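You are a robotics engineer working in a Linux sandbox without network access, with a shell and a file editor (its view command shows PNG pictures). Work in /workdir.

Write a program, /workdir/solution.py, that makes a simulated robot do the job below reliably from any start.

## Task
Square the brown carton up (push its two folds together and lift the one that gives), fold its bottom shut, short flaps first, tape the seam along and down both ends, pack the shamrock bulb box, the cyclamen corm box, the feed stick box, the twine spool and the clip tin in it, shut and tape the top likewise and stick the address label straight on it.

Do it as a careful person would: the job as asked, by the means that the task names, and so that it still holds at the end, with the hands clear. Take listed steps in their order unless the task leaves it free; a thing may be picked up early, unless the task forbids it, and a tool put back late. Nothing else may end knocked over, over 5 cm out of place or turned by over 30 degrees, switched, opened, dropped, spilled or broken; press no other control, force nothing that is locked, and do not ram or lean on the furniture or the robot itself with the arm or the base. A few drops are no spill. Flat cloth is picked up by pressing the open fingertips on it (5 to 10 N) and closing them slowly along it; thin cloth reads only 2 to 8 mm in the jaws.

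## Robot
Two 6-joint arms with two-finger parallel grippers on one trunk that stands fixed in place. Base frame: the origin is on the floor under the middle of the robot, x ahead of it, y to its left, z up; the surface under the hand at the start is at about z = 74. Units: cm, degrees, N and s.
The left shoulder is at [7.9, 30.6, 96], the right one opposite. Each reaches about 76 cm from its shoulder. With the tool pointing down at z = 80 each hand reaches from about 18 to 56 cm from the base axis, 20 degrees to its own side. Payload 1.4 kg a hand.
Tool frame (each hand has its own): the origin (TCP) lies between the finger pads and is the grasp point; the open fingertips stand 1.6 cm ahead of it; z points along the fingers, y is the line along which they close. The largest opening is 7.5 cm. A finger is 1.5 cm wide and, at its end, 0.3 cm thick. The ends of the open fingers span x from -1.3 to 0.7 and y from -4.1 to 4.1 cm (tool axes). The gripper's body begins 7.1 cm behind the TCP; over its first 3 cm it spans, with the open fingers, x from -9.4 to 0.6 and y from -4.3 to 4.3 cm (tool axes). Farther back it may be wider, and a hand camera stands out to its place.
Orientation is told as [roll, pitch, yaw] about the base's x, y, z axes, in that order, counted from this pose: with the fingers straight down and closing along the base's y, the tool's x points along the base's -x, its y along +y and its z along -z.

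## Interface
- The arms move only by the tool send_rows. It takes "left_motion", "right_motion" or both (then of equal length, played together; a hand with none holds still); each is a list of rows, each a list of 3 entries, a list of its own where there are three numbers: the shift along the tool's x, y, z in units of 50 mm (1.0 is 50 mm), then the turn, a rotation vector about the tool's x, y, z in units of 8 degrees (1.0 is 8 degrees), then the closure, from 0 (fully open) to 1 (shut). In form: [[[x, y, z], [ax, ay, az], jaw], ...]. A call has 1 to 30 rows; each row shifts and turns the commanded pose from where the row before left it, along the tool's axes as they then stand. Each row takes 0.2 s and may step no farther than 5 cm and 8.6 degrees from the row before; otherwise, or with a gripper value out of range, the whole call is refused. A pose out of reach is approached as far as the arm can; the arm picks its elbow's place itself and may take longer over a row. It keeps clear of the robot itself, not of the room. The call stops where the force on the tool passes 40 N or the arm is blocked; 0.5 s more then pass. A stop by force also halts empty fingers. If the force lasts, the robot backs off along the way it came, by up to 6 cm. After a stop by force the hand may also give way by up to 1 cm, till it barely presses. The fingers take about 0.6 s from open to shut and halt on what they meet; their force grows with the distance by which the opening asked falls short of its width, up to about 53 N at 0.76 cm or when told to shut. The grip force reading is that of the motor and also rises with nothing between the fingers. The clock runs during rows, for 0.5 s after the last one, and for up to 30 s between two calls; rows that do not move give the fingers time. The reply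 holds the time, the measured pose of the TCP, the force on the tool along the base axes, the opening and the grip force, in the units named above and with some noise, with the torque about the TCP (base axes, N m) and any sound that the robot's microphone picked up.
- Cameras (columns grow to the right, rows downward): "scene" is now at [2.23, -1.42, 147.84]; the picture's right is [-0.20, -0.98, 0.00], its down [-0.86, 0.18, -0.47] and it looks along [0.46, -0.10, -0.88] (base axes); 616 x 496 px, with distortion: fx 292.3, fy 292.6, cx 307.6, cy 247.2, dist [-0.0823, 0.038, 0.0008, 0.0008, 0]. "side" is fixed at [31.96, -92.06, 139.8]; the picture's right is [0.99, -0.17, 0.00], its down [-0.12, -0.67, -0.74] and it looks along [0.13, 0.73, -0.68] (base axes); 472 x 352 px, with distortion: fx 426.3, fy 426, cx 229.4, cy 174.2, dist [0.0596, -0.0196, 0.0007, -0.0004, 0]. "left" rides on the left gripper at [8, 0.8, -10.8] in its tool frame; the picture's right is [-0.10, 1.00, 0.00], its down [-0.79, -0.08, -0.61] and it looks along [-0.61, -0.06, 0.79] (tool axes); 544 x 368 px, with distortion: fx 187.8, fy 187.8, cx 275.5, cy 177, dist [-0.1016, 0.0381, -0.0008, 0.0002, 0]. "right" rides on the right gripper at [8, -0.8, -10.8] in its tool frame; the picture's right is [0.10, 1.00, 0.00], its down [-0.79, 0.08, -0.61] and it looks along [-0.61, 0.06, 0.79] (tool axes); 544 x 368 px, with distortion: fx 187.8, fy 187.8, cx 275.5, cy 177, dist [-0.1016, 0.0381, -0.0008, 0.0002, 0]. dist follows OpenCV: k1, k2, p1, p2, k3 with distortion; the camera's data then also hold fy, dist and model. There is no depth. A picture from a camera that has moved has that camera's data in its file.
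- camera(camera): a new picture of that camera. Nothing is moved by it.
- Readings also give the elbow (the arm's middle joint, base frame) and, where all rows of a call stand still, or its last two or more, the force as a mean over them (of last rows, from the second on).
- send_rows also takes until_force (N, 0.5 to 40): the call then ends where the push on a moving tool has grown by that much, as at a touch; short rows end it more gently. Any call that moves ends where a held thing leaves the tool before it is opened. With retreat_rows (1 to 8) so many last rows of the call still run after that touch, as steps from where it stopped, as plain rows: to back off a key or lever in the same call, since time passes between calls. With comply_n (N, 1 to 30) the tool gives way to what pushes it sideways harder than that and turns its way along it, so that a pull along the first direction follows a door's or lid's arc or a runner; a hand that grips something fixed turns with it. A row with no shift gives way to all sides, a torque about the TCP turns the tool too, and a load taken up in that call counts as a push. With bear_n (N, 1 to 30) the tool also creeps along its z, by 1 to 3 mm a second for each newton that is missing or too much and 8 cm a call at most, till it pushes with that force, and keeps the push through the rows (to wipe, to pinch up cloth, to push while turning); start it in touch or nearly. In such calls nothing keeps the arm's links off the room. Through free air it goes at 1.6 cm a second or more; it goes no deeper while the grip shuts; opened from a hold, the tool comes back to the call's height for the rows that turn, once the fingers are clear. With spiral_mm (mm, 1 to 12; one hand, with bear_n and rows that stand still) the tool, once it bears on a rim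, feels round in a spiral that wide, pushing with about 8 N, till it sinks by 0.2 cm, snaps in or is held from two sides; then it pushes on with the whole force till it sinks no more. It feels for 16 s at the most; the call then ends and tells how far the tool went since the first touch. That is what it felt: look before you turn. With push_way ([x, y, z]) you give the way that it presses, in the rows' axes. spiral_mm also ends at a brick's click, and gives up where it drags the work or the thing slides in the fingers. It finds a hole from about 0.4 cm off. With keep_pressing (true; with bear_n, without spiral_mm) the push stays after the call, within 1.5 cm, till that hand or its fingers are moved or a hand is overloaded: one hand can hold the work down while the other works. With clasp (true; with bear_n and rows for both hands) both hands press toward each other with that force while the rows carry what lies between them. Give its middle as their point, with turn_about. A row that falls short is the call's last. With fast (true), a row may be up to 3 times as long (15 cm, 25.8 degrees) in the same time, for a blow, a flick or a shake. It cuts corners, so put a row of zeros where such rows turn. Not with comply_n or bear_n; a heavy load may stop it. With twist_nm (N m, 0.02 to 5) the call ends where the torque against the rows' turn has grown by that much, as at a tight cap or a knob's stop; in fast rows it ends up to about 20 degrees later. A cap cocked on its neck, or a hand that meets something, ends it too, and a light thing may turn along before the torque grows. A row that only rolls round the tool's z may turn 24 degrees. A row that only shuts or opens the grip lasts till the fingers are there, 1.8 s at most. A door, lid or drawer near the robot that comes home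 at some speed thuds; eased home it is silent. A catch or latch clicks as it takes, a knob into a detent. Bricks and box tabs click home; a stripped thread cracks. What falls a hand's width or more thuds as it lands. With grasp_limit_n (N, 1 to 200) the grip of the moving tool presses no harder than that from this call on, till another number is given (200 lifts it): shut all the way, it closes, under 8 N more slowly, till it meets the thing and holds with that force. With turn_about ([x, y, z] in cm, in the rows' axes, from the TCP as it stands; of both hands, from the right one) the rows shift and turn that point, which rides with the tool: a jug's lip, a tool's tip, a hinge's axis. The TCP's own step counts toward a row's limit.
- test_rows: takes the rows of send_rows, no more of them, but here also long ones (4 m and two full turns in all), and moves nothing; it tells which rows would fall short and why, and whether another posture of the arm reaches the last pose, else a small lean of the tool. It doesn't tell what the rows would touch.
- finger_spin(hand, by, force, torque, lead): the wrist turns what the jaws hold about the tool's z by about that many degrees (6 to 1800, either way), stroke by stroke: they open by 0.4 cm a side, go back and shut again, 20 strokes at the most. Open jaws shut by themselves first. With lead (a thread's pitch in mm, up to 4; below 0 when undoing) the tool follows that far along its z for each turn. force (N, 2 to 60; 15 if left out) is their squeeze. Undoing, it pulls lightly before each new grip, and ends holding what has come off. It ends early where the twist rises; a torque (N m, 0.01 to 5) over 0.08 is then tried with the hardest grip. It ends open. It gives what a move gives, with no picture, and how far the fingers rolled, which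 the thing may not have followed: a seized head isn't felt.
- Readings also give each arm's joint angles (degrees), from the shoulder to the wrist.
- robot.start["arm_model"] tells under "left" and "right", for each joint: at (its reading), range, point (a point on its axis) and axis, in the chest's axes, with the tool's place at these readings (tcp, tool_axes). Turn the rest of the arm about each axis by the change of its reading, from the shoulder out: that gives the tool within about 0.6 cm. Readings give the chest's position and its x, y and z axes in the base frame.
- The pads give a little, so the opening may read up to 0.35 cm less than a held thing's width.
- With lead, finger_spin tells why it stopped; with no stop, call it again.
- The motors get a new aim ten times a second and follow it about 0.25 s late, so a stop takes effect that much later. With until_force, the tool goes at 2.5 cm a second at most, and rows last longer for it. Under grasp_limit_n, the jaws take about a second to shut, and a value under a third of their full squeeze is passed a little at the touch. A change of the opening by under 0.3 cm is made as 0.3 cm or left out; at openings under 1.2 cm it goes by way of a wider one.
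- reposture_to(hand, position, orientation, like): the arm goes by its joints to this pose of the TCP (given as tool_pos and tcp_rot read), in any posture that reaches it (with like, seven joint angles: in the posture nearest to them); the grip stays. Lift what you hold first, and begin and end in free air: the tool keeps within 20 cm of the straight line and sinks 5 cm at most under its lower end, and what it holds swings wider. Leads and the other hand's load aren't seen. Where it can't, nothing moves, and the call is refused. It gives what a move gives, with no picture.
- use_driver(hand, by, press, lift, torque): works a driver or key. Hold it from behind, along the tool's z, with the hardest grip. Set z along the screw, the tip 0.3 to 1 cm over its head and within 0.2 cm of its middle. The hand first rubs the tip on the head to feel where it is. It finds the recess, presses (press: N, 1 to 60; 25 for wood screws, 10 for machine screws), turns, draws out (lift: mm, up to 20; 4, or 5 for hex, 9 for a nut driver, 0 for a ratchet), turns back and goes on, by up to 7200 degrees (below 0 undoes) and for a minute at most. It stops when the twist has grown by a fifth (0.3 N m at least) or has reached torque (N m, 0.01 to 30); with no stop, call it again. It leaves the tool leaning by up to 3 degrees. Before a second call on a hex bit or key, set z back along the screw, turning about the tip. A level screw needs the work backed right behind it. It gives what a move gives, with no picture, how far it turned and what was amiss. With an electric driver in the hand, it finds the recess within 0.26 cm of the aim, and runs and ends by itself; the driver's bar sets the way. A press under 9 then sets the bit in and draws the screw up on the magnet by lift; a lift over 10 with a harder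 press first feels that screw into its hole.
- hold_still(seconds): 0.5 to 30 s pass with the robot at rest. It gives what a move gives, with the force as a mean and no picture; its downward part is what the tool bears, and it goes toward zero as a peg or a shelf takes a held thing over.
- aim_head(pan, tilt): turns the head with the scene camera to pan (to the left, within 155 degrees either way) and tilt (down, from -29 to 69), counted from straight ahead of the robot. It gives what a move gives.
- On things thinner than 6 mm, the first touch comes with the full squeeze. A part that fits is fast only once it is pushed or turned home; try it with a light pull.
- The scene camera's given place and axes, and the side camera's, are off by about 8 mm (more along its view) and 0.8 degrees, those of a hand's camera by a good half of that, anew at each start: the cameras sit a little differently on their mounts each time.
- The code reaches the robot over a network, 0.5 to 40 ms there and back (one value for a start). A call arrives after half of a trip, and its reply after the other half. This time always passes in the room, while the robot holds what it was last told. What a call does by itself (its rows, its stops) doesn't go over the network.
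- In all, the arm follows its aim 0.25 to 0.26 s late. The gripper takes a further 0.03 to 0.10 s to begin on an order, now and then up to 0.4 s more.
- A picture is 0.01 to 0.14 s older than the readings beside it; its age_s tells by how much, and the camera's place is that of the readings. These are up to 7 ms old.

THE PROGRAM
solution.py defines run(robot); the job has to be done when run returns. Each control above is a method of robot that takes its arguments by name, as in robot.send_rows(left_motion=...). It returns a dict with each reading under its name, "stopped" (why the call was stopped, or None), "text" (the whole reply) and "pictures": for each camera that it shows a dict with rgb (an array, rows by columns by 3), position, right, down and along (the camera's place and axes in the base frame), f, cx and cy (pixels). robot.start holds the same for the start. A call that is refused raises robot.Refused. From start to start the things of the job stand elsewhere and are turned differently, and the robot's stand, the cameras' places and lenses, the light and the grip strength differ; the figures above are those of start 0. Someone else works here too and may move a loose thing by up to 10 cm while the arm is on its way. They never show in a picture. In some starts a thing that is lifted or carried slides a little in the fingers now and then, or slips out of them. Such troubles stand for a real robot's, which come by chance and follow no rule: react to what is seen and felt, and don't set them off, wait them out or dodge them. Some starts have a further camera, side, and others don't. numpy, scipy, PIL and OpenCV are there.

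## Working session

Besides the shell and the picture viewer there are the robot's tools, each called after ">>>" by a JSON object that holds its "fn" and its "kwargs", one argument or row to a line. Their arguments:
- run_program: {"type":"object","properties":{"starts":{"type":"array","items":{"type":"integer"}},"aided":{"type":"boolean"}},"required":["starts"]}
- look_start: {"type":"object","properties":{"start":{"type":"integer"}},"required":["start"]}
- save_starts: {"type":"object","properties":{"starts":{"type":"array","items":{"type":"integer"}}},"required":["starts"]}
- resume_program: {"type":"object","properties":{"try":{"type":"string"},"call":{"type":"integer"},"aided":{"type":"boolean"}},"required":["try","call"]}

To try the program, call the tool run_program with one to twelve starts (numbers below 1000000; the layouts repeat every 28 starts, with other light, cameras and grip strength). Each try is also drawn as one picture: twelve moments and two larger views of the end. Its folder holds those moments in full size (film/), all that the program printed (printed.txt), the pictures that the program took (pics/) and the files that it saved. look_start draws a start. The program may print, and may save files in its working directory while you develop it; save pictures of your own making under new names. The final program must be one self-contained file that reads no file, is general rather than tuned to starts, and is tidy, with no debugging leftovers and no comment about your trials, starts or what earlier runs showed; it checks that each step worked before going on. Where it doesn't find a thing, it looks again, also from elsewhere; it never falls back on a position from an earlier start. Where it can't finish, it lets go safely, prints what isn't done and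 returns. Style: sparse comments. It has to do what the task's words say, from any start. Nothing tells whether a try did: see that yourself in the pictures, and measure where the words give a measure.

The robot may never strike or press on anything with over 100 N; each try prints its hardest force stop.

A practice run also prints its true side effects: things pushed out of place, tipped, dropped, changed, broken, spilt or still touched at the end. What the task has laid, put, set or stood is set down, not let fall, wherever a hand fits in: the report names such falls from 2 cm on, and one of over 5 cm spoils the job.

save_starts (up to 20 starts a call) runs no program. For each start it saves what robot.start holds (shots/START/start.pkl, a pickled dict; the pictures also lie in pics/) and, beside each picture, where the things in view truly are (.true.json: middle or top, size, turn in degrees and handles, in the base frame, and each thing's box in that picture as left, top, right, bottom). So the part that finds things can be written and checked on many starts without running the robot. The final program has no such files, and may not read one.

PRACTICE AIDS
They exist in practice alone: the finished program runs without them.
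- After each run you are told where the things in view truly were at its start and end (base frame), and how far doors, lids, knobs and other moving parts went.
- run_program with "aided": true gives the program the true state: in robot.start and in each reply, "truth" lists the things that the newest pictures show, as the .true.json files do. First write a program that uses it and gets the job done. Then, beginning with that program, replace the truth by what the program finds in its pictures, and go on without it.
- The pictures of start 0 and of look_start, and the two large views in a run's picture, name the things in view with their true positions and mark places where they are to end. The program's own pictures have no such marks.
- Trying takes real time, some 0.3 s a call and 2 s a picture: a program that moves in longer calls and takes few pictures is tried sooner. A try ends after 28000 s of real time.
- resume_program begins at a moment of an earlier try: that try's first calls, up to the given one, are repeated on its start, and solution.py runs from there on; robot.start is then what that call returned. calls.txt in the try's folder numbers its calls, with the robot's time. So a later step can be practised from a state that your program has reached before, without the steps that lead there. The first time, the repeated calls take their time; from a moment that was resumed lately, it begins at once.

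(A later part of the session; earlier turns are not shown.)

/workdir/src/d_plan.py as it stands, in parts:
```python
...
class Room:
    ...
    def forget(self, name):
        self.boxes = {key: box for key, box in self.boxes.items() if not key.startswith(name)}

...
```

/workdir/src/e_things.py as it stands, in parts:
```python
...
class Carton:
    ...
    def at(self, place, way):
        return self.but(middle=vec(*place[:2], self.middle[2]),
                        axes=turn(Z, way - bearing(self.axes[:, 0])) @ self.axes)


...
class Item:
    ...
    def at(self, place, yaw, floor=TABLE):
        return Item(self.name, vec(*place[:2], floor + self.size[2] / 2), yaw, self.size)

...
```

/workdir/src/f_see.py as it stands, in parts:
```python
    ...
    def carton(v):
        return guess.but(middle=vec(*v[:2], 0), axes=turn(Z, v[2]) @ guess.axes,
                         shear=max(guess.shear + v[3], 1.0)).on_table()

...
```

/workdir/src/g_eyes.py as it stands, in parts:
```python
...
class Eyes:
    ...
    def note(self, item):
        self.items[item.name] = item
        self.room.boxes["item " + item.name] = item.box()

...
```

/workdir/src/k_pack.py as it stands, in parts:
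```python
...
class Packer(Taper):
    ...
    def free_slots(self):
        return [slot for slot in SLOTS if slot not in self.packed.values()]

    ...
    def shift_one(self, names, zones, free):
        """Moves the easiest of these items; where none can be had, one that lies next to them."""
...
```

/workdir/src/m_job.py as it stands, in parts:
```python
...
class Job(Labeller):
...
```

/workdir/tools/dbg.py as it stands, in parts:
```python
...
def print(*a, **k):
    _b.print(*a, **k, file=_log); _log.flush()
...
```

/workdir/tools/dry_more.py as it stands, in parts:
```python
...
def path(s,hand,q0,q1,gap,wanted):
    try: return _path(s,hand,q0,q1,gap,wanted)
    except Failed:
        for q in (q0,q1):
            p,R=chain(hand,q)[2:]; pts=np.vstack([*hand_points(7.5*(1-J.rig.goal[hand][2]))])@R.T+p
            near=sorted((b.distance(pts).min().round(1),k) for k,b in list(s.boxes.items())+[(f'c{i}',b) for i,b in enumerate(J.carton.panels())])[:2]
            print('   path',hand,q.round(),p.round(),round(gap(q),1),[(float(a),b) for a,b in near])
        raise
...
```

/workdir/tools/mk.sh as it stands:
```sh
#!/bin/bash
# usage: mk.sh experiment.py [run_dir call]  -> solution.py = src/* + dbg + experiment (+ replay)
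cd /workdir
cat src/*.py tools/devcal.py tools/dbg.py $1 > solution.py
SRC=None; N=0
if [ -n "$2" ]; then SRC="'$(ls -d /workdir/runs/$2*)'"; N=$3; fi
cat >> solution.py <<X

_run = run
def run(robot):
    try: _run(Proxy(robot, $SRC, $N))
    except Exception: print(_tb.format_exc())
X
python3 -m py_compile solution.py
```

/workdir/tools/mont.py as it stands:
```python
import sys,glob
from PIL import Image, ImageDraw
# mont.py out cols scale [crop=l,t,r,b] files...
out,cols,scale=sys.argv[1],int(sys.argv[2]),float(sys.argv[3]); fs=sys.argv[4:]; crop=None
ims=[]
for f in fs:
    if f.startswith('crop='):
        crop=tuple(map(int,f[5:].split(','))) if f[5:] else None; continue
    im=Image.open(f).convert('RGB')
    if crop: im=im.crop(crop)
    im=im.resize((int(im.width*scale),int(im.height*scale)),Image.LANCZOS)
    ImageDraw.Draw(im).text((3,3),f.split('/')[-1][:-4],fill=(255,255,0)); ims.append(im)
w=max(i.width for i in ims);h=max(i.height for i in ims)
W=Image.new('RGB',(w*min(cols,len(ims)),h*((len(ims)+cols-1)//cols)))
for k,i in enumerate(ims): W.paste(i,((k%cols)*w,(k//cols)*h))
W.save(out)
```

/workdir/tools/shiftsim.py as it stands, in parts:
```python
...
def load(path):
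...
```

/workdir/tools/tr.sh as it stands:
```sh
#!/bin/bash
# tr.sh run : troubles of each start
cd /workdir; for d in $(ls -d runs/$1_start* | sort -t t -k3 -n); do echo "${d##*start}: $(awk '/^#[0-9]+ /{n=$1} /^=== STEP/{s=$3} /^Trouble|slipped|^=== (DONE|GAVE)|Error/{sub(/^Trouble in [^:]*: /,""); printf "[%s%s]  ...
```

View /workdir/runs/139_start277/film.png

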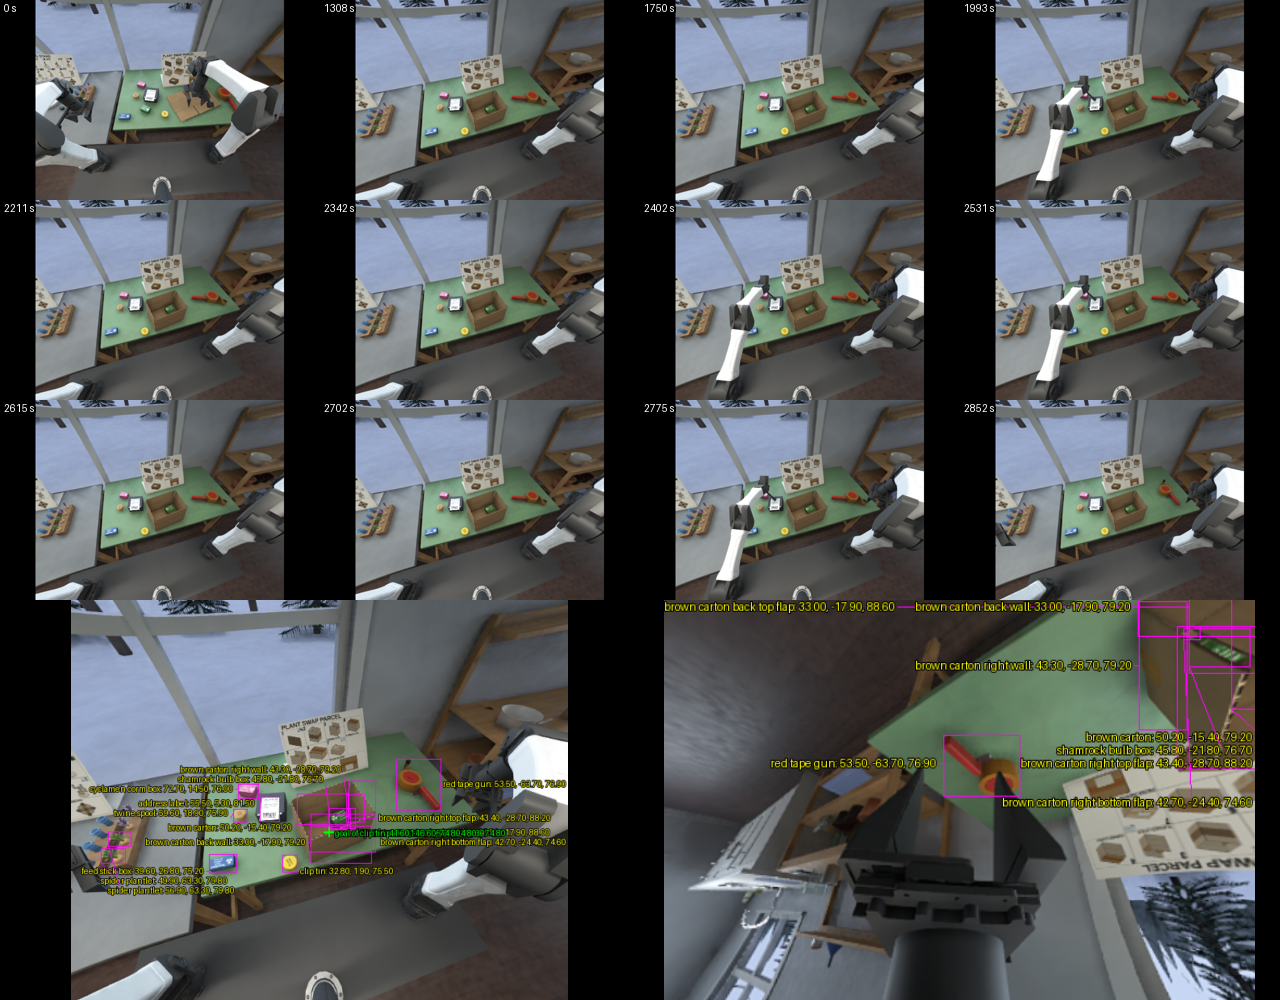

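```bash
cd /workdir && python3 tools/mont.py v/a.png 2 1.6 crop=0,0,544,368 runs/139_start277/pics/{477,482}_left.png && sed -n '/^def find_item/,/^def /p' src/f_see.py; sed -n '/^class Camera/,/^class Rig/p' src/b_rig.py
```

```text
def find_item(cam, name, near, reach, ignore=None, tumbled=False):
    """One that has tumbled may lie on its side."""
    colour, (a, b, c) = ITEMS[name]
    sizes = [(a, b, c), (a, c, b)][:1 + tumbled]
    turns = [0] if a == b and not tumbled else np.arange(-90, 90, 7.5)
    colours = ("green", "sheen") if colour == "green" and cam.name in HANDS else (colour,)
    others, least = (("white", "printed"), 0.12) if colour == "green" else (("white",), 0.3)
    place, face = locate(cam, map(item_shape, sizes), vec(*near[:2], 0), reach, turns, colours, others, ignore, least)
    return None if place is None else Item(name, vec(*place[:2], TABLE + sizes[face][2] / 2), place[2], sizes[face])


def gun_solids(middle, axes):
class Camera:
    def __init__(self, data):
        self.rgb = np.ascontiguousarray(data["rgb"])
        self.pos = np.array(data["position"], float)
        axes = np.column_stack([data["right"], data["down"], data["along"]])
        self.R = Rotation.from_matrix(axes).as_matrix()
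        self.K = np.array([[data["f"], 0, data["cx"]], [0, data.get("fy", data["f"]), data["cy"]], [0, 0, 1]])
        self.dist = np.array(data.get("dist", np.zeros(5)), float)
        self.smooth = cv2.GaussianBlur(self.rgb.astype(np.float32), (0, 0), 0.7) + 4
        red, green, blue = cv2.split(np.log(self.smooth))
        tone = np.dstack([green - red, green - blue, (red + green + blue) / 3])
        # Warm or cold light trades red for blue, but leaves the table greener than their mean.
        like = (np.abs(2 * green - red - blue - 0.48) < 0.17) & (np.abs(red - blue) < 0.5) & (green > 4)
        table = np.float32((0.23, 0.21, 4.9))
        for _ in range(3):
            table = np.median(tone[like], 0) if like.sum() > 3000 else table
            like = (np.abs(tone - table) < (0.1, 0.1, 1)).all(-1)
        self.tone = tone - table

    def mask(self, *colours):
        return np.any([cv2.inRange(self.tone, *zip(*COLOURS[name])) if name in COLOURS else getattr(self, name)
                       for name in colours], 0)

    @cached_property
    def printed(self):
        """Fine white print on green, which blurs to the table's colour."""
        light, table = self.tone[..., 2], self.mask("table")
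        grain = cv2.GaussianBlur(np.abs(light - cv2.medianBlur(light, 5)), (0, 0), 1.5)
        return table & (light > -0.25) & (grain > 0.012 + 1.5 * np.median(grain[table]))

    @cached_property
    def sheen(self):
        """Green in glare: of the table's colour, but bluer than the table round it."""
        table = self.mask("table")
        blue = cv2.GaussianBlur(self.tone[..., 0] - self.tone[..., 1], (0, 0), 1.0)
        around = cv2.medianBlur(np.uint8(np.clip(blue * table * 400 + 128, 0, 255)), 121) / 400 - 0.32
        return cv2.morphologyEx(np.uint8(table & (blue > around + 0.055)), cv2.MORPH_OPEN, np.ones((3, 3))) > 0

    def project(self, points):
        c = (np.asarray(points, float) - self.pos) @ self.R
        depth = np.maximum(c[..., 2], 1e-3)
        x, y = np.clip(c[..., 0] / depth, -4, 4), np.clip(c[..., 1] / depth, -4, 4)
        k1, k2, p1, p2, k3 = self.dist
        r2 = x * x + y * y
        k = np.polyval([k3, k2, k1, 1], np.minimum(r2, 4))
        u = x * k + 2 * p1 * x * y + p2 * (r2 + 2 * x * x)
        v = y * k + p1 * (r2 + 2 * y * y) + 2 * p2 * x * y
        return np.stack([u * self.K[0, 0] + self.K[0, 2], v * self.K[1, 1] + self.K[1, 2]], -1)

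    def rays(self, pixels):
        px = np.asarray(pixels, float)
        stop = (cv2.TERM_CRITERIA_COUNT, 20, 0)
        xy = cv2.undistortPointsIter(px.reshape(-1, 1, 2), self.K, self.dist, None, None, stop).reshape(px.shape)
        return np.concatenate([xy, np.ones(px.shape[:-1] + (1,))], -1) @ self.R.T

    def cast(self, points, z):
        """Where the points appear on a level plane."""
        d = points - self.pos
        return self.pos + d * ((z - self.pos[2]) / np.minimum(d[..., 2:], -0.5))


GIVE = np.degrees(1 / vec(80, 80, 80, 10, 10, 10))
SCATTER = np.diag(vec(0.22, 0.22, 0.22, 0.38, 0.38, 0.38) ** 2)
NO_PUSH = (np.zeros(3), np.zeros(3))


class Arm:
    """One arm's errors (joint zeros, base shift, camera mount) and the load that bends it."""

    def __init__(self, hand):
        self.hand = hand
        self.errors = np.zeros(15)
        self.weight = NO_PUSH

    def true_pose(self, p, R, errors=None):
        errors = self.errors if errors is None else errors
        _, _, p, R = chain(self.hand, solve_arm(self.hand, p, R)[0] + errors[:6])
        return p + errors[6:9], R

    def joints(self, p, R):
        return solve_arm(self.hand, p - self.errors[6:9], R)[0]

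    def command(self, p, R, push):
        """The pose to ask for so that the tool comes to p, R, pushing with (force, point in the tool)."""
        q = self.joints(p, R)
        torque = np.zeros(6)
        for force, point in (self.weight, (-push[0], push[1])):
            torque += joint_torques(self.hand, q, p - self.errors[6:9] + R @ point, force)
        return chain(self.hand, q - self.errors[:6] - GIVE * torque)[2:]

    def reach(self, p, R, push=NO_PUSH):
        """How many degrees the nearest joint stays from its limit."""
        plain = margin(self.hand, p - self.errors[6:9], R)
        return plain if plain < -5 else min(plain + 6, margin(self.hand, *self.command(p, R, push)))


class Rig:
```

View /workdir/v/a.png

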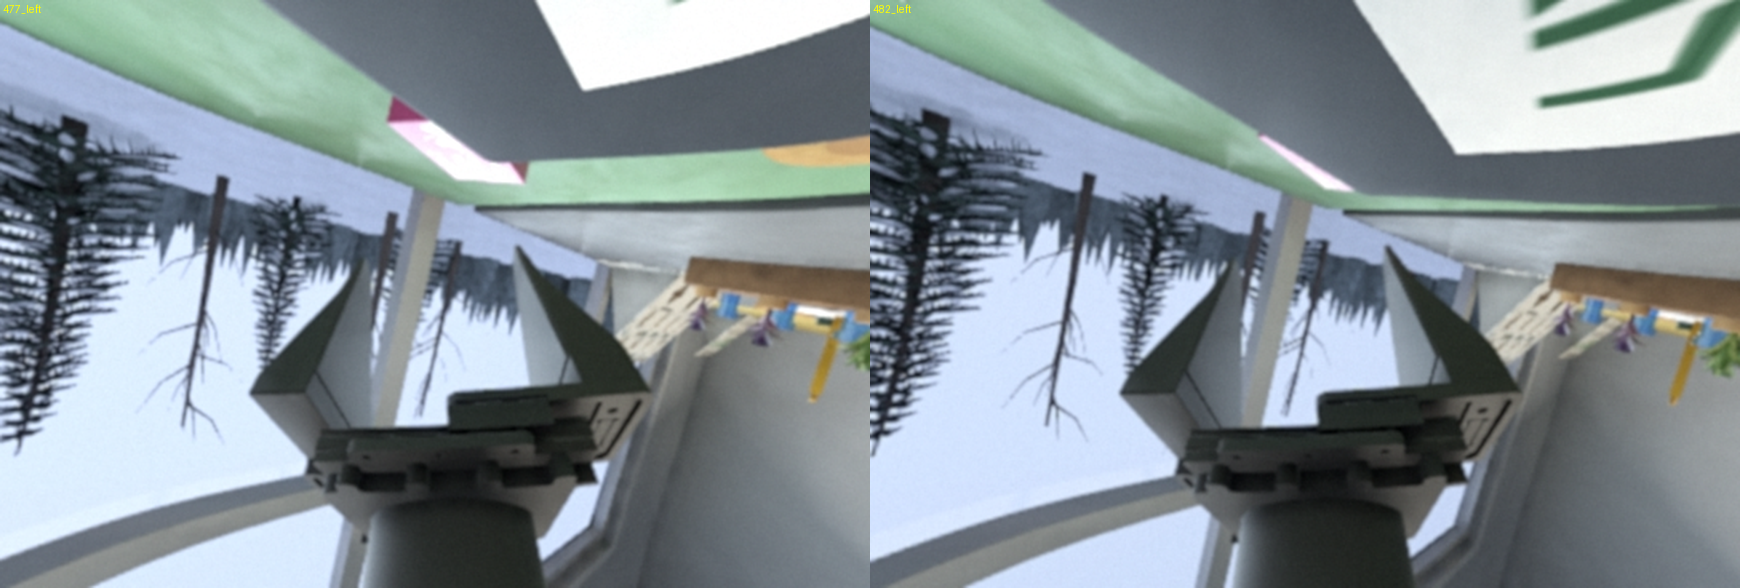

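```bash
cd /workdir && sed -n '/^def locate/,/^def /p' src/f_see.py; sed -n '/^def covered/,/^def /p' src/*.py; grep -n "look_again" src/*.py; cp exp/job264.py exp/job277.py; cat >> exp/job277.py <<'X'
def _once(self,name,step):
    try: step(); return True
    except Failed as e: print('Trouble in',name+':',e); return False
Job.attempt=_once
X
tools/mk.sh exp/job277.py; grep -n "does not run all the way" -B62 -A6 src/j_tape.py | cut -d- -f2- | cut -c1-140
```

```text
def locate(cam, shapes, guess, reach, turns, colours, others=(), ignore=None, least=0.6, cell=0.4):
    """The place of a thing of these colours on the table and the number of its best shape, or None twice."""
    free = ~own_hand(cam) if ignore is None else ~own_hand(cam) & ~ignore
    rough = np.float32((cam.mask(*colours) - 0.3 * cam.mask("table")) * free)
    score = rough + np.float32(0.7 * cam.mask(*others, *colours) * free)
    best = (0, None, None)
    for number, shape in enumerate(shapes):
        place, _ = search(cam, shape, np.array(guess, float), rough, reach, turns, cell * 1.5)
        place, fit = search(cam, shape, vec(*place[:2], guess[2]), score, 3.5, turns, cell)
        scale = cam.K[0, 0] / np.linalg.norm(cam.pos - vec(*place[:2], TABLE))
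        place, seen = refine([cam], shape, place, colours + others, (1.5, 1.5, 10),
                             [reach for reach in (15, 8, 4) if reach < 2.2 * scale] + [3, 2])
        body = covered(cam, shape(place))
        filled = (cam.mask(*colours) & body & free).sum() / max(1, (body & free).sum())
        merit = seen + fit - number * (0.05 if cam.name in HANDS else 0.2)
        if seen > 0.2 and filled > least and merit > best[0]:
            best = (merit, place, number)
    return best[1:]


def item_shape(size):
def covered(cam, solids, grow=0):
    """The pixels that the solids fill."""
    mask = np.zeros(cam.rgb.shape[:2], np.uint8)
    for flat, _ in hulls(cam, solids, TABLE):
        rim = edge_points(np.c_[flat, np.full(len(flat), TABLE)], True, 2)
        cv2.fillPoly(mask, [np.int32(np.clip(cam.project(rim), -2000, 2000) * 16)], 1, shift=4)
    return cv2.dilate(mask, np.ones((2 * grow + 1,) * 2)) > 0


def arms_in_view(rig, cam):
src/g_eyes.py:119:    def look_again(self, hand, name, see, near):
src/j_tape.py:37:        self.look_again("right", "tape gun", self.see_gun, before)
src/k_pack.py:42:        self.look_again(hand, name, partial(self.see_item, name), item.middle)
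        self.must({"left": [(p, R, 1, (ex - ey * 1.5 - Z * PIN, TIP))]}, step=0.8)

    def roll(self, steps, brace=None):
        """Gives what was heard: a rip for each inch of tape, and a snap where it parts.
        brace: the left hand's push along the seam and across it."""
        paths = {"right": self.gun_path(steps)}
        if brace is not None:
            ex, ey, _ = self.carton.frame()
            paths["left"] = [(None, None, None, (ex * brace[0] + ey * brace[1] - Z * PIN, TIP))]
        self.rig.heard = ""
        self.must(paths, step=0.6, spin=3)
        return self.rig.heard

    def unpin(self):
        above = self.rig.goal["left"][0] + Z * 4 - self.carton.frame()[0] * 1.5
        self.must({"left": [(None, None, None, NO_PUSH), (above,)]}, step=1)

    def tape_up(self):
        """Up the right wall and over its edge."""
        self.roll([(17, -5, 12, 0, 0)])
        for push in (6, 8, 10):
            self.roll([(13.6, -5, 12, 0, 0)], (3.5, 0))
            if "rip" in self.roll([(13.5, -5, 12, -push, 0), (13.5, -1.5, 12, -push, 2)], (push + 1.5, 0)):
                break
            self.roll([(15, -1.5, 12, 0, 0), (15, -5, 12, 0, 0)], (3.5, 0))
        else:
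            raise Failed("the tape did not take on the wall")
        self.roll([(13.5, 0, 12, -3, 2)], (5.5, 0))
        for height in (2.7, 3.8, 5):
            self.roll([(13.5, height, 10, 0, 1), (10, height, 6, 0, 0)], (3.5, 0))
            if self.roller()[0] < 11.5:
                return

    def tape_along(self):
        """Gives whether the tape ran unbroken."""
        heard = self.roll([(10, 1.3, 6, 0, 0), (10, 1.3, 6, 0, -6), (2, 1.3, 0, -1, -6)])
        if "rip" not in heard or self.roller()[0] > 5:
            raise Failed("the tape did not take on the seam")
        self.unpin()
        along = [(-6, 1.3, -15, 0, -6), (-10.5, 1.3, -35, 0, -6), (-12.2, 1.3, -45, 0, -4)]
        self.hold_aside(self.gun_path(along[:2] + [(-14.8, 0.5, -54, 0, 0), (-13.5, -6.2, -55, 6, -1)]))
        heard += self.roll(along)
        return heard.count("rip") > 7 and "snap" not in heard

    def tape_down(self):
        """Down the left wall, where tipping the gun cuts the tape. Gives whether it took there."""
        for more in (0, 1.2, 2.4):
            self.roll([(-13.5 - more, 1.6, -50, -1, 0), (-14.8 - more, 0.5, -54, -1, 0),
                       (-14.8 - more, -1.8, -55, 0, 0)])
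            if self.roller()[1] < 0:
                break
        heard = self.roll([(-13.5, -1.8, -55, 0, 0)])
        heard += self.roll([(-13.5, -1.8, -55, 6, 0), (-13.5, -6.2, -55, 6, -1)], (-2, -1.5))
        heard += self.roll([(-13.5, -6.2, -42, 5, 0), (-14, -6.2, -28, 4, 0)], (-1.5, -1.5))
        heard += self.roll([(-14.2, -6.2, -28, 0, 0), (-18, -5, -28, 0, 0), (-19, 4, -28, 0, 0)], (1, -1.5))
        self.unpin()
        return "rip" in heard and "snap" in heard

    def tape(self):
        self.line_up()
        self.tape_up()
        if not all((self.tape_along(), self.tape_down())):
233:            raise Failed("the tape does not run all the way")
        self.taped.add(self.carton.stance)
```

>>> {"fn": "run_program", "kwargs": {
  "starts": [277,274],
  "aided": true
}}

```text
start 277: the program ran to its end; ended at 755 s after 281 calls; force stops 0; side effects: none; picture: runs/140_start277/film.png
truly, at the start (base frame, cm): brown carton middle [49.6, -24.2, 74.2], turned -70.0 degrees; shamrock bulb box middle [45.1, 9.9, 76.0], turned 62.0 degrees; brown carton inside top [45.4, -25.8, 82.8], turned -70.0 degrees; cyclamen corm box middle [72.7, 14.5, 76.0], turned 65.0 degrees; feed stick box middle [39.6, 26.8, 75.2], turned 88.0 degrees; twine spool middle [59.6, 18.9, 75.9], turned 159.0 degrees; clip tin middle [39.7, -5.6, 75.5], turned 16.0 degrees; address label middle [55.4, 5.4, 81.5], turned -101.0 degrees; brown carton left bottom flap middle [40.0, -24.0, 74.9], turned to 0.0 degrees (shut 90.0, open 0.0); brown carton front bottom flap middle [40.8, -27.5, 74.2], turned to 0.0 degrees (shut 90.0, open 0.0); brown carton left wall middle [48.4, -20.9, 74.9], turned to 2.0 degrees (shut 90.0, open 0.0); spider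 plantlet middle [49.9, 63.3, 79.8], turned 90.0 degrees; brown carton left top flap middle [56.8, -17.8, 74.9], turned to 0.0 degrees (shut 90.0, open 0.0); brown carton back bottom flap middle [46.7, -43.4, 75.2], turned to 0.0 degrees (shut 90.0, open 0.0); brown carton front top flap middle [58.4, -21.0, 74.2], turned to 0.0 degrees (shut 90.0, open 0.0); brown carton back wall middle [55.5, -40.1, 75.2], turned to 178.0 degrees (shut 90.0, open 0.0)
truly, at the end (base frame, cm): brown carton middle [46.5, -17.6, 74.2], turned -92.0 degrees; shamrock bulb box middle [41.4, 12.9, 76.0], turned 61.0 degrees; brown carton inside top [42.0, -17.4, 82.8], turned -92.0 degrees; cyclamen corm box middle [72.7, 14.5, 76.0], turned 65.0 degrees; feed stick box middle [39.6, 26.8, 75.2], turned 88.0 degrees; twine spool middle [59.6, 18.9, 75.9], turned 159.0 degrees; clip tin middle [35.2, 4.4, 75.5], turned 14.0 degrees; address label middle [55.4, 5.4, 81.5], turned -101.0 degrees; brown carton left wall middle [47.0, -5.4, 82.9], turned to 89.7 degrees (shut 90.0, open 0.0); label feeder middle [57.9, 4.9, 77.7], turned -101.0 degrees; brown carton left bottom flap middle [42.1, -9.6, 82.8], turned to 89.9 degrees (shut 90.0, open 0.0); brown carton left top flap middle [55.9, -5.8, 82.9], turned to -0.0 degrees (shut 90.0, open 0.0); brown carton front bottom flap middle [41.4, -17.4, 78.5], turned to 90.1 degrees (shut 90.0, open 0.0); brown carton back bottom flap middle [41.4, -17.4, 87.2], turned to 89.8 degrees (shut 90.0, open 0.0); brown carton back wall middle [46.4, -17.7, 91.5], turned to 90.3 degrees (shut 90.0, open 0.0); brown carton front top flap middle [55.8, -18.0, 74.3], turned to 1.2 degrees (shut 90.0, open 0.0)
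truly, parts that move: brown carton left bottom flap turns from 90 (shut) to 0 (open) degrees: 0 at the start, 0 to 129.2 on the way, 89.9 at the end; brown carton front bottom flap turns from 90 (shut) to 0 (open) degrees: 0 at the start, -0.7 to 90.3 on the way, 90.1 at the end; brown carton left wall turns from 90 (shut) to 0 (open) degrees: 2 at the start, 2 to 135 on the way, 89.7 at the end; brown carton left top flap turns from 90 (shut) to 0 (open) degrees: 0 at the start, 0 to 0 on the way, -0 at the end; brown carton back bottom flap turns from 90 (shut) to 0 (open) degrees: 0 at the start, 0 to 90.3 on the way, 89.8 at the end; brown carton front top flap turns from 90 (shut) to 0 (open) degrees: 0 at the start, 0 to 1.8 on the way, 1.2 at the end; brown carton back wall turns from 90 (shut) to 0 (open) degrees: 178 at the start, 45 to 178 on the way, 90.3 at the end; brown carton back top flap turns from 90 (shut) to 0 (open) degrees: 0 at the start, -4.8 to 0.5 on the way, 0.4 at the end

start 274: the program ran to its end; ended at 991 s after 387 calls; force stops 0; side effects: none; picture: runs/140_start274/film.png
truly, at the start (base frame, cm): shamrock bulb box middle [32.6, 2.1, 76.0], turned -173.0 degrees; brown carton inside top [40.0, -21.5, 82.8], turned -90.0 degrees; cyclamen corm box middle [43.8, -2.7, 76.0], turned 130.0 degrees; feed stick box middle [31.0, 14.8, 75.2], turned 34.0 degrees; twine spool middle [43.9, 17.0, 75.9], turned 64.0 degrees; clip tin middle [60.2, 10.9, 75.5], turned 3.0 degrees; address label middle [54.0, -1.0, 81.5], turned -90.0 degrees; brown carton left bottom flap middle [35.5, -18.0, 74.9], turned to 0.0 degrees (shut 90.0, open 0.0); brown carton front bottom flap middle [35.1, -21.5, 74.2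], turned to 0.0 degrees (shut 90.0, open 0.0); spider plantlet middle [44.9, 58.3, 79.8], turned 90.0 degrees; brown carton back bottom flap middle [35.1, -38.5, 75.2], turned to 0.0 degrees (shut 90.0, open 0.0); brown carton left wall middle [44.5, -18.0, 74.9], turned to 2.0 degrees (shut 90.0, open 0.0); brown carton back wall middle [44.5, -38.5, 75.2], turned to 178.0 degrees (shut 90.0, open 0.0); spider plantlet middle [51.9, 58.3, 79.8], turned 90.0 degrees; brown carton left top flap middle [53.5, -18.0, 74.9], turned to 0.0 degrees (shut 90.0, open 0.0); brown carton front top flap middle [53.9, -21.5, 74.2], turned to 0.0 degrees (shut 90.0, open 0.0)
truly, at the end (base frame, cm): brown carton middle [51.5, -26.4, 79.2], turned -84.0 degrees; shamrock bulb box middle [47.3, -32.6, 76.7], turned 97.0 degrees; brown carton inside top [42.8, -27.3, 74.8], turned -84.0 degrees; cyclamen corm box middle [40.9, -33.8, 76.7], turned 98.0 degrees; feed stick box middle [45.9, -20.5, 75.9], turned 98.0 degrees; twine spool middle [39.9, -20.5, 76.6], turned 140.0 degrees; clip tin middle [40.8, -26.7, 75.9], turned -2.0 degrees; address label middle [54.0, -1.0, 81.5], turned -90.0 degrees; brown carton back top flap middle [34.2, -28.2, 88.6], turned to 0.8 degrees (shut 90.0, open 0.0); brown carton front top flap middle [51.4, -26.4, 88.6], turned to 1.2 degrees (shut 90.0, open 0.0); brown carton left top flap middle [41.6, -15.2, 88.2], turned to 0.0 degrees (shut 90.0, open 0.0); brown carton right top flap middle [44.1, -39.4, 88.2], turned to -0.0 degrees (shut 90.0, open 0.0); brown carton back wall middle [34.2, -28.2, 79.2], turned to 89.9 degrees (shut 90.0, open 0.0); brown carton left wall middle [41.6, -15.2, 79.2], turned to 90.1 degrees (shut 90.0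, open 0.0); brown carton right wall middle [44.0, -39.4, 79.2], turned to 90.1 degrees (shut 90.0, open 0.0); brown carton back bottom flap middle [38.5, -27.7, 74.2], turned to 90.1 degrees (shut 90.0, open 0.0)
truly, parts that move: brown carton left bottom flap turns from 90 (shut) to 0 (open) degrees: 0 at the start, 0 to 133.1 on the way, 89.8 at the end; brown carton front bottom flap turns from 90 (shut) to 0 (open) degrees: 0 at the start, -0.7 to 90.3 on the way, 90.1 at the end; brown carton back bottom flap turns from 90 (shut) to 0 (open) degrees: 0 at the start, -0.2 to 90.3 on the way, 90.1 at the end; brown carton left wall turns from 90 (shut) to 0 (open) degrees: 2 at the start, 2 to 135 on the way, 90.1 at the end; brown carton back wall turns from 90 (shut) to 0 (open) degrees: 178 at the start, 45 to 178 on the way, 89.9 at the end; brown carton left top flap turns from 90 (shut) to 0 (open) degrees: 0 at the start, 0 to 0 on the way, 0 at the end; brown carton front top flap turns from 90 (shut) to 0 (open) degrees: 0 at the start, 0 to 3.7 on the way, 1.2 at the end; brown carton back top flap turns from 90 (shut) to 0 (open) degrees: 0 at the start, -2.7 to 1.2 on the way, 0.8 at the end
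```

```bash
cd /workdir && cat src/*.py > solution.py; tools/tr.sh 140; tail -32 runs/140_start277/log.txt | cut -c1-260
```

```text
274: [6#387] === DONE at call 387 clock 991 
277: [5#281] the shamrock bulb box has slipped from the left hand [5#281] === GAVE UP turning the carton over 
#257 SEE carry<bring carton [ 47.3 -18.2  87.7] way -91.3 shear 90 fits 0.71/0.05
     carton [ 47.4 -17.8  87.6] moved[ 0.   0.4 -0.1] turned[ 0. -0.  1.] shear 90 flaps [[90, 90, 90, 90], [0, 0, 0, 0]] (8 parts, res 0.1)
#258 694s go<carry | l p[52.1 -1.5 91.9] e[-0.1 -0.1  0.2] a0 F[-4.  1.  2.] o4.78
#259 696s go<carry | r p[ 51.4 -35.6  92.2] e[-0.  -0.2  0.5] a1 F[ 4. -6. -1.] o0.0
#260 SEE carry<stand carton [ 47.3 -18.2  87.7] way -91.5 shear 90 fits 0.70/0.05
     carton [ 47.4 -17.8  87.6] moved[ 0.1  0.4 -0.1] turned[0. 0. 1.] shear 90 flaps [[90, 90, 90, 90], [0, 0, 0, 0]] (8 parts, res 0.1)
#261 698s carry<stand | l p[52.  -4.1 89.3] e[-0.1  0.3  0.1] a0 F[-2.  0.  2.] o4.78 | r p[ 51.3 -32.6  89.3] e[-0.  -0.2  0. ] a0 F[ 4. -4. -2.] o0.0
#262 699s carry<stand | l p[51.9 -4.4 89.4] e[-0.2 -0.   0.2] a0 F[1. 7. 1.] o4.78 | r p[ 51.3 -32.1  89.2] e[-0.1  0.2 -0.1] a0 F[ 1. -8. -2.] o0.0
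#263 702s carry<stand | l p[50.4 -4.2 95.4] e[-0.2  0.  -0.5] a1 F[ 3.  8. -1.] o4.78 | r p[ 49.6 -32.   95.3] e[-0.1  0.3 -0.6] a1 F[  3. -12.  -3.] o0.0
#264 704s carry<stand | l p[47.8 -4.1 94.6] e[-0.4  0.1 -0.5] a1 F[ 1.  8. -1.] o4.78 | r p[ 47.  -31.9  94.8] e[-0.1  0.3 -0.4] a1 F[ 3. -6. -1.] o0.0
#265 706s carry<stand | l p[45.1 -3.9 89.1] e[-0.5  0.1 -0.4] a1 F[ 5.  7. -3.] o4.78 | r p[ 44.1 -31.7  89.4] e[-0.2  0.3  0. ] a1 F[  2. -10.  -2.] o0.0
#266 708s carry<stand | l p[45.2 -3.9 87.7] e[-0.3  0.1  0.2] a1 F[ 1.  6. -1.] o4.78 | r p[ 44.2 -31.8  87.5] e[-0.1  0.2  0.3] a0 F[ 1. -9.  0.] o0.0
#267 709s carry<stand | l p[45.5 -3.7 87.5] e[-0.   0.3  0. ] a0 F[ 1. -0.  1.] o4.78 | r p[ 44.2 -32.1  87.5] e[-0.1 -0.1  0.3] a0 F[0. 2. 1.] o0.0
#268 711s carry<stand | l p[45.6 -1.  89.6] e[-0.1  0.1 -0.3] a0 F[ 2. -1. -1.] o4.78 | r p[ 44.1 -35.   89.5] e[-0.1  0.  -0.2] a1 F[ 1.  1. -1.] o0.0
#269 SEE carry<stand carton [ 46.1 -18.   82.9] way -92.9 shear 90 fits 0.81/0.01 0.63/0.01
     carton [ 46.5 -17.6  82.9] moved[0.3 0.4 0. ] turned[ 0. -0.  1.] shear 90 flaps [[90, 90, 90, 90], [0, 0, 0, 0]] (8 parts, res 0.1)
#269 SHIFT {'shamrock bulb box': ([44.9, 9.6, 76.0], np.float64(-0.44), np.float64(0.0)), 'cyclamen corm box': ([72.9, 14.4, 76.0], np.float64(-43.25), np.float64(20.0)), 'feed stick box': ([39.9, 26.4, 75.2], 2.5, np.float64(6.5)), 'twine spool': ([59.5, 18.6
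#270 721s go<rest | r p[ 24. -52. 103.] e[-0.  0.  0.] a0 F[-1.  2. -3.] o0.0
#271 726s go<drag | l p[45.1  9.4 84.6] e[-0.1  0.2  0.1] a0 F[-6.  3. -0.] o0.0
#273 734s drag<shift_one | l p[41.2 12.4 84.1] e[-0.2  0.1 -0.4] a1 F[ 4. -2. -2.] o0.0
#274 739s go<rest | l p[ 26.1  46.4 101.8] e[ 0.1  0.4 -0.2] a0 F[ 1. -0.  0.] o0.0
#275 SEE shamrock bulb box by scene: [41.2 12.4 76. ] y63 TRUE [41.6, 12.8, 76.0] y62.0 t0
#275 SHIFT {'shamrock bulb box': ([41.2, 12.4, 76.0], 2.5, np.float64(-2.4)), 'cyclamen corm box': ([72.9, 14.4, 76.0], np.float64(-43.25), np.float64(20.0)), 'feed stick box': ([39.9, 26.4, 75.2], 2.5, np.float64(6.5)), 'twine spool': ([59.5, 18.6, 75.9], 2.1
#276 748s go<pick | l p[41.1 12.5 84.3] e[-0.2  0.1  0.2] a0 F[ 2. -1. -0.] o6.99
#277 SEE shamrock bulb box by left: [41.6 12.4 76. ] y61 TRUE [41.6, 12.8, 76.0] y62.0 t0
#278 750s pick<relay | l p[41.7 12.4 77.4] e[ 0.1 -0.   0.3] a0 F[0. 0. 0.] o6.99
#279 752s pick<relay | l p[41.5 12.4 77.2] e[-0.1  0.1  0.1] a0 F[-0.  0.  0.] o4.72
#280 753s pick<relay | l p[41.4 12.5 81.5] e[-0.2  0.1 -0.6] a0 F[ 3. -1. -1.] o4.37
     >> #281 stopped in row 1 (left hand): the held thing left the tool; the commanded pose is now the measured one stopped in row 1 (left hand): the held thing left the tool; the commanded pose is now the measured one
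#281 755s go<set_down | l p[41.5 12.6 81.8] e[-8.6 -6.5 -0.3] a18 F[-2.  1.  0.] o1.62
Trouble in turning the carton over: the shamrock bulb box has slipped from the left hand
=== GAVE UP turning the carton over
```

```bash
cd /workdir && cat > tools/sim277.py <<'X'
import sys; sys.path.insert(0,'/workdir/tools')
from shiftsim import *
job,d=load('/workdir/runs/140_start277/shift275.pkl'); up,_=load('/workdir/runs/138_start264/shift347.pkl')
job.carton=up.carton.at(np.r_[41.6,-16.6,up.carton.middle[2]],-82)
job.packed=dict(up.packed); job.room.forget('item shamrock bulb box')
t=job.items['clip tin']; job.note(t.at(np.r_[32.8,1.9,0],0))
n='cyclamen corm box'
for _ in range(4):
    job.shift_one([n],[],job.free_slots())
    if job.moves[-1].startswith('cyclamen'): break
print(job.moves)
X
echo OLD; SRC=/workdir/old/src27 python3 tools/sim277.py; echo EDITED; SRC=/workdir/old/src28 python3 tools/sim277.py; python3 tools/mont.py v/a.png 4 1.3 crop=170,110,500,330 $(ls runs/139_start274/pics/*_scene.png | awk -F/ '{n=substr($NF,1,3)+0; if(n>195 && n<345) print}' | head -16)
```

```text
OLD
['twine[59.5 18.6]>[32.6 11.6]m2.5', 'drag cyclamen>[57.9 19.8]', 'cyclamen[57.9 19.8]>[42.6 11.6]m2.5']
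EDITED
['cyclamen[72.9 14.4]>[35.1 11.6]m-40.5']
```

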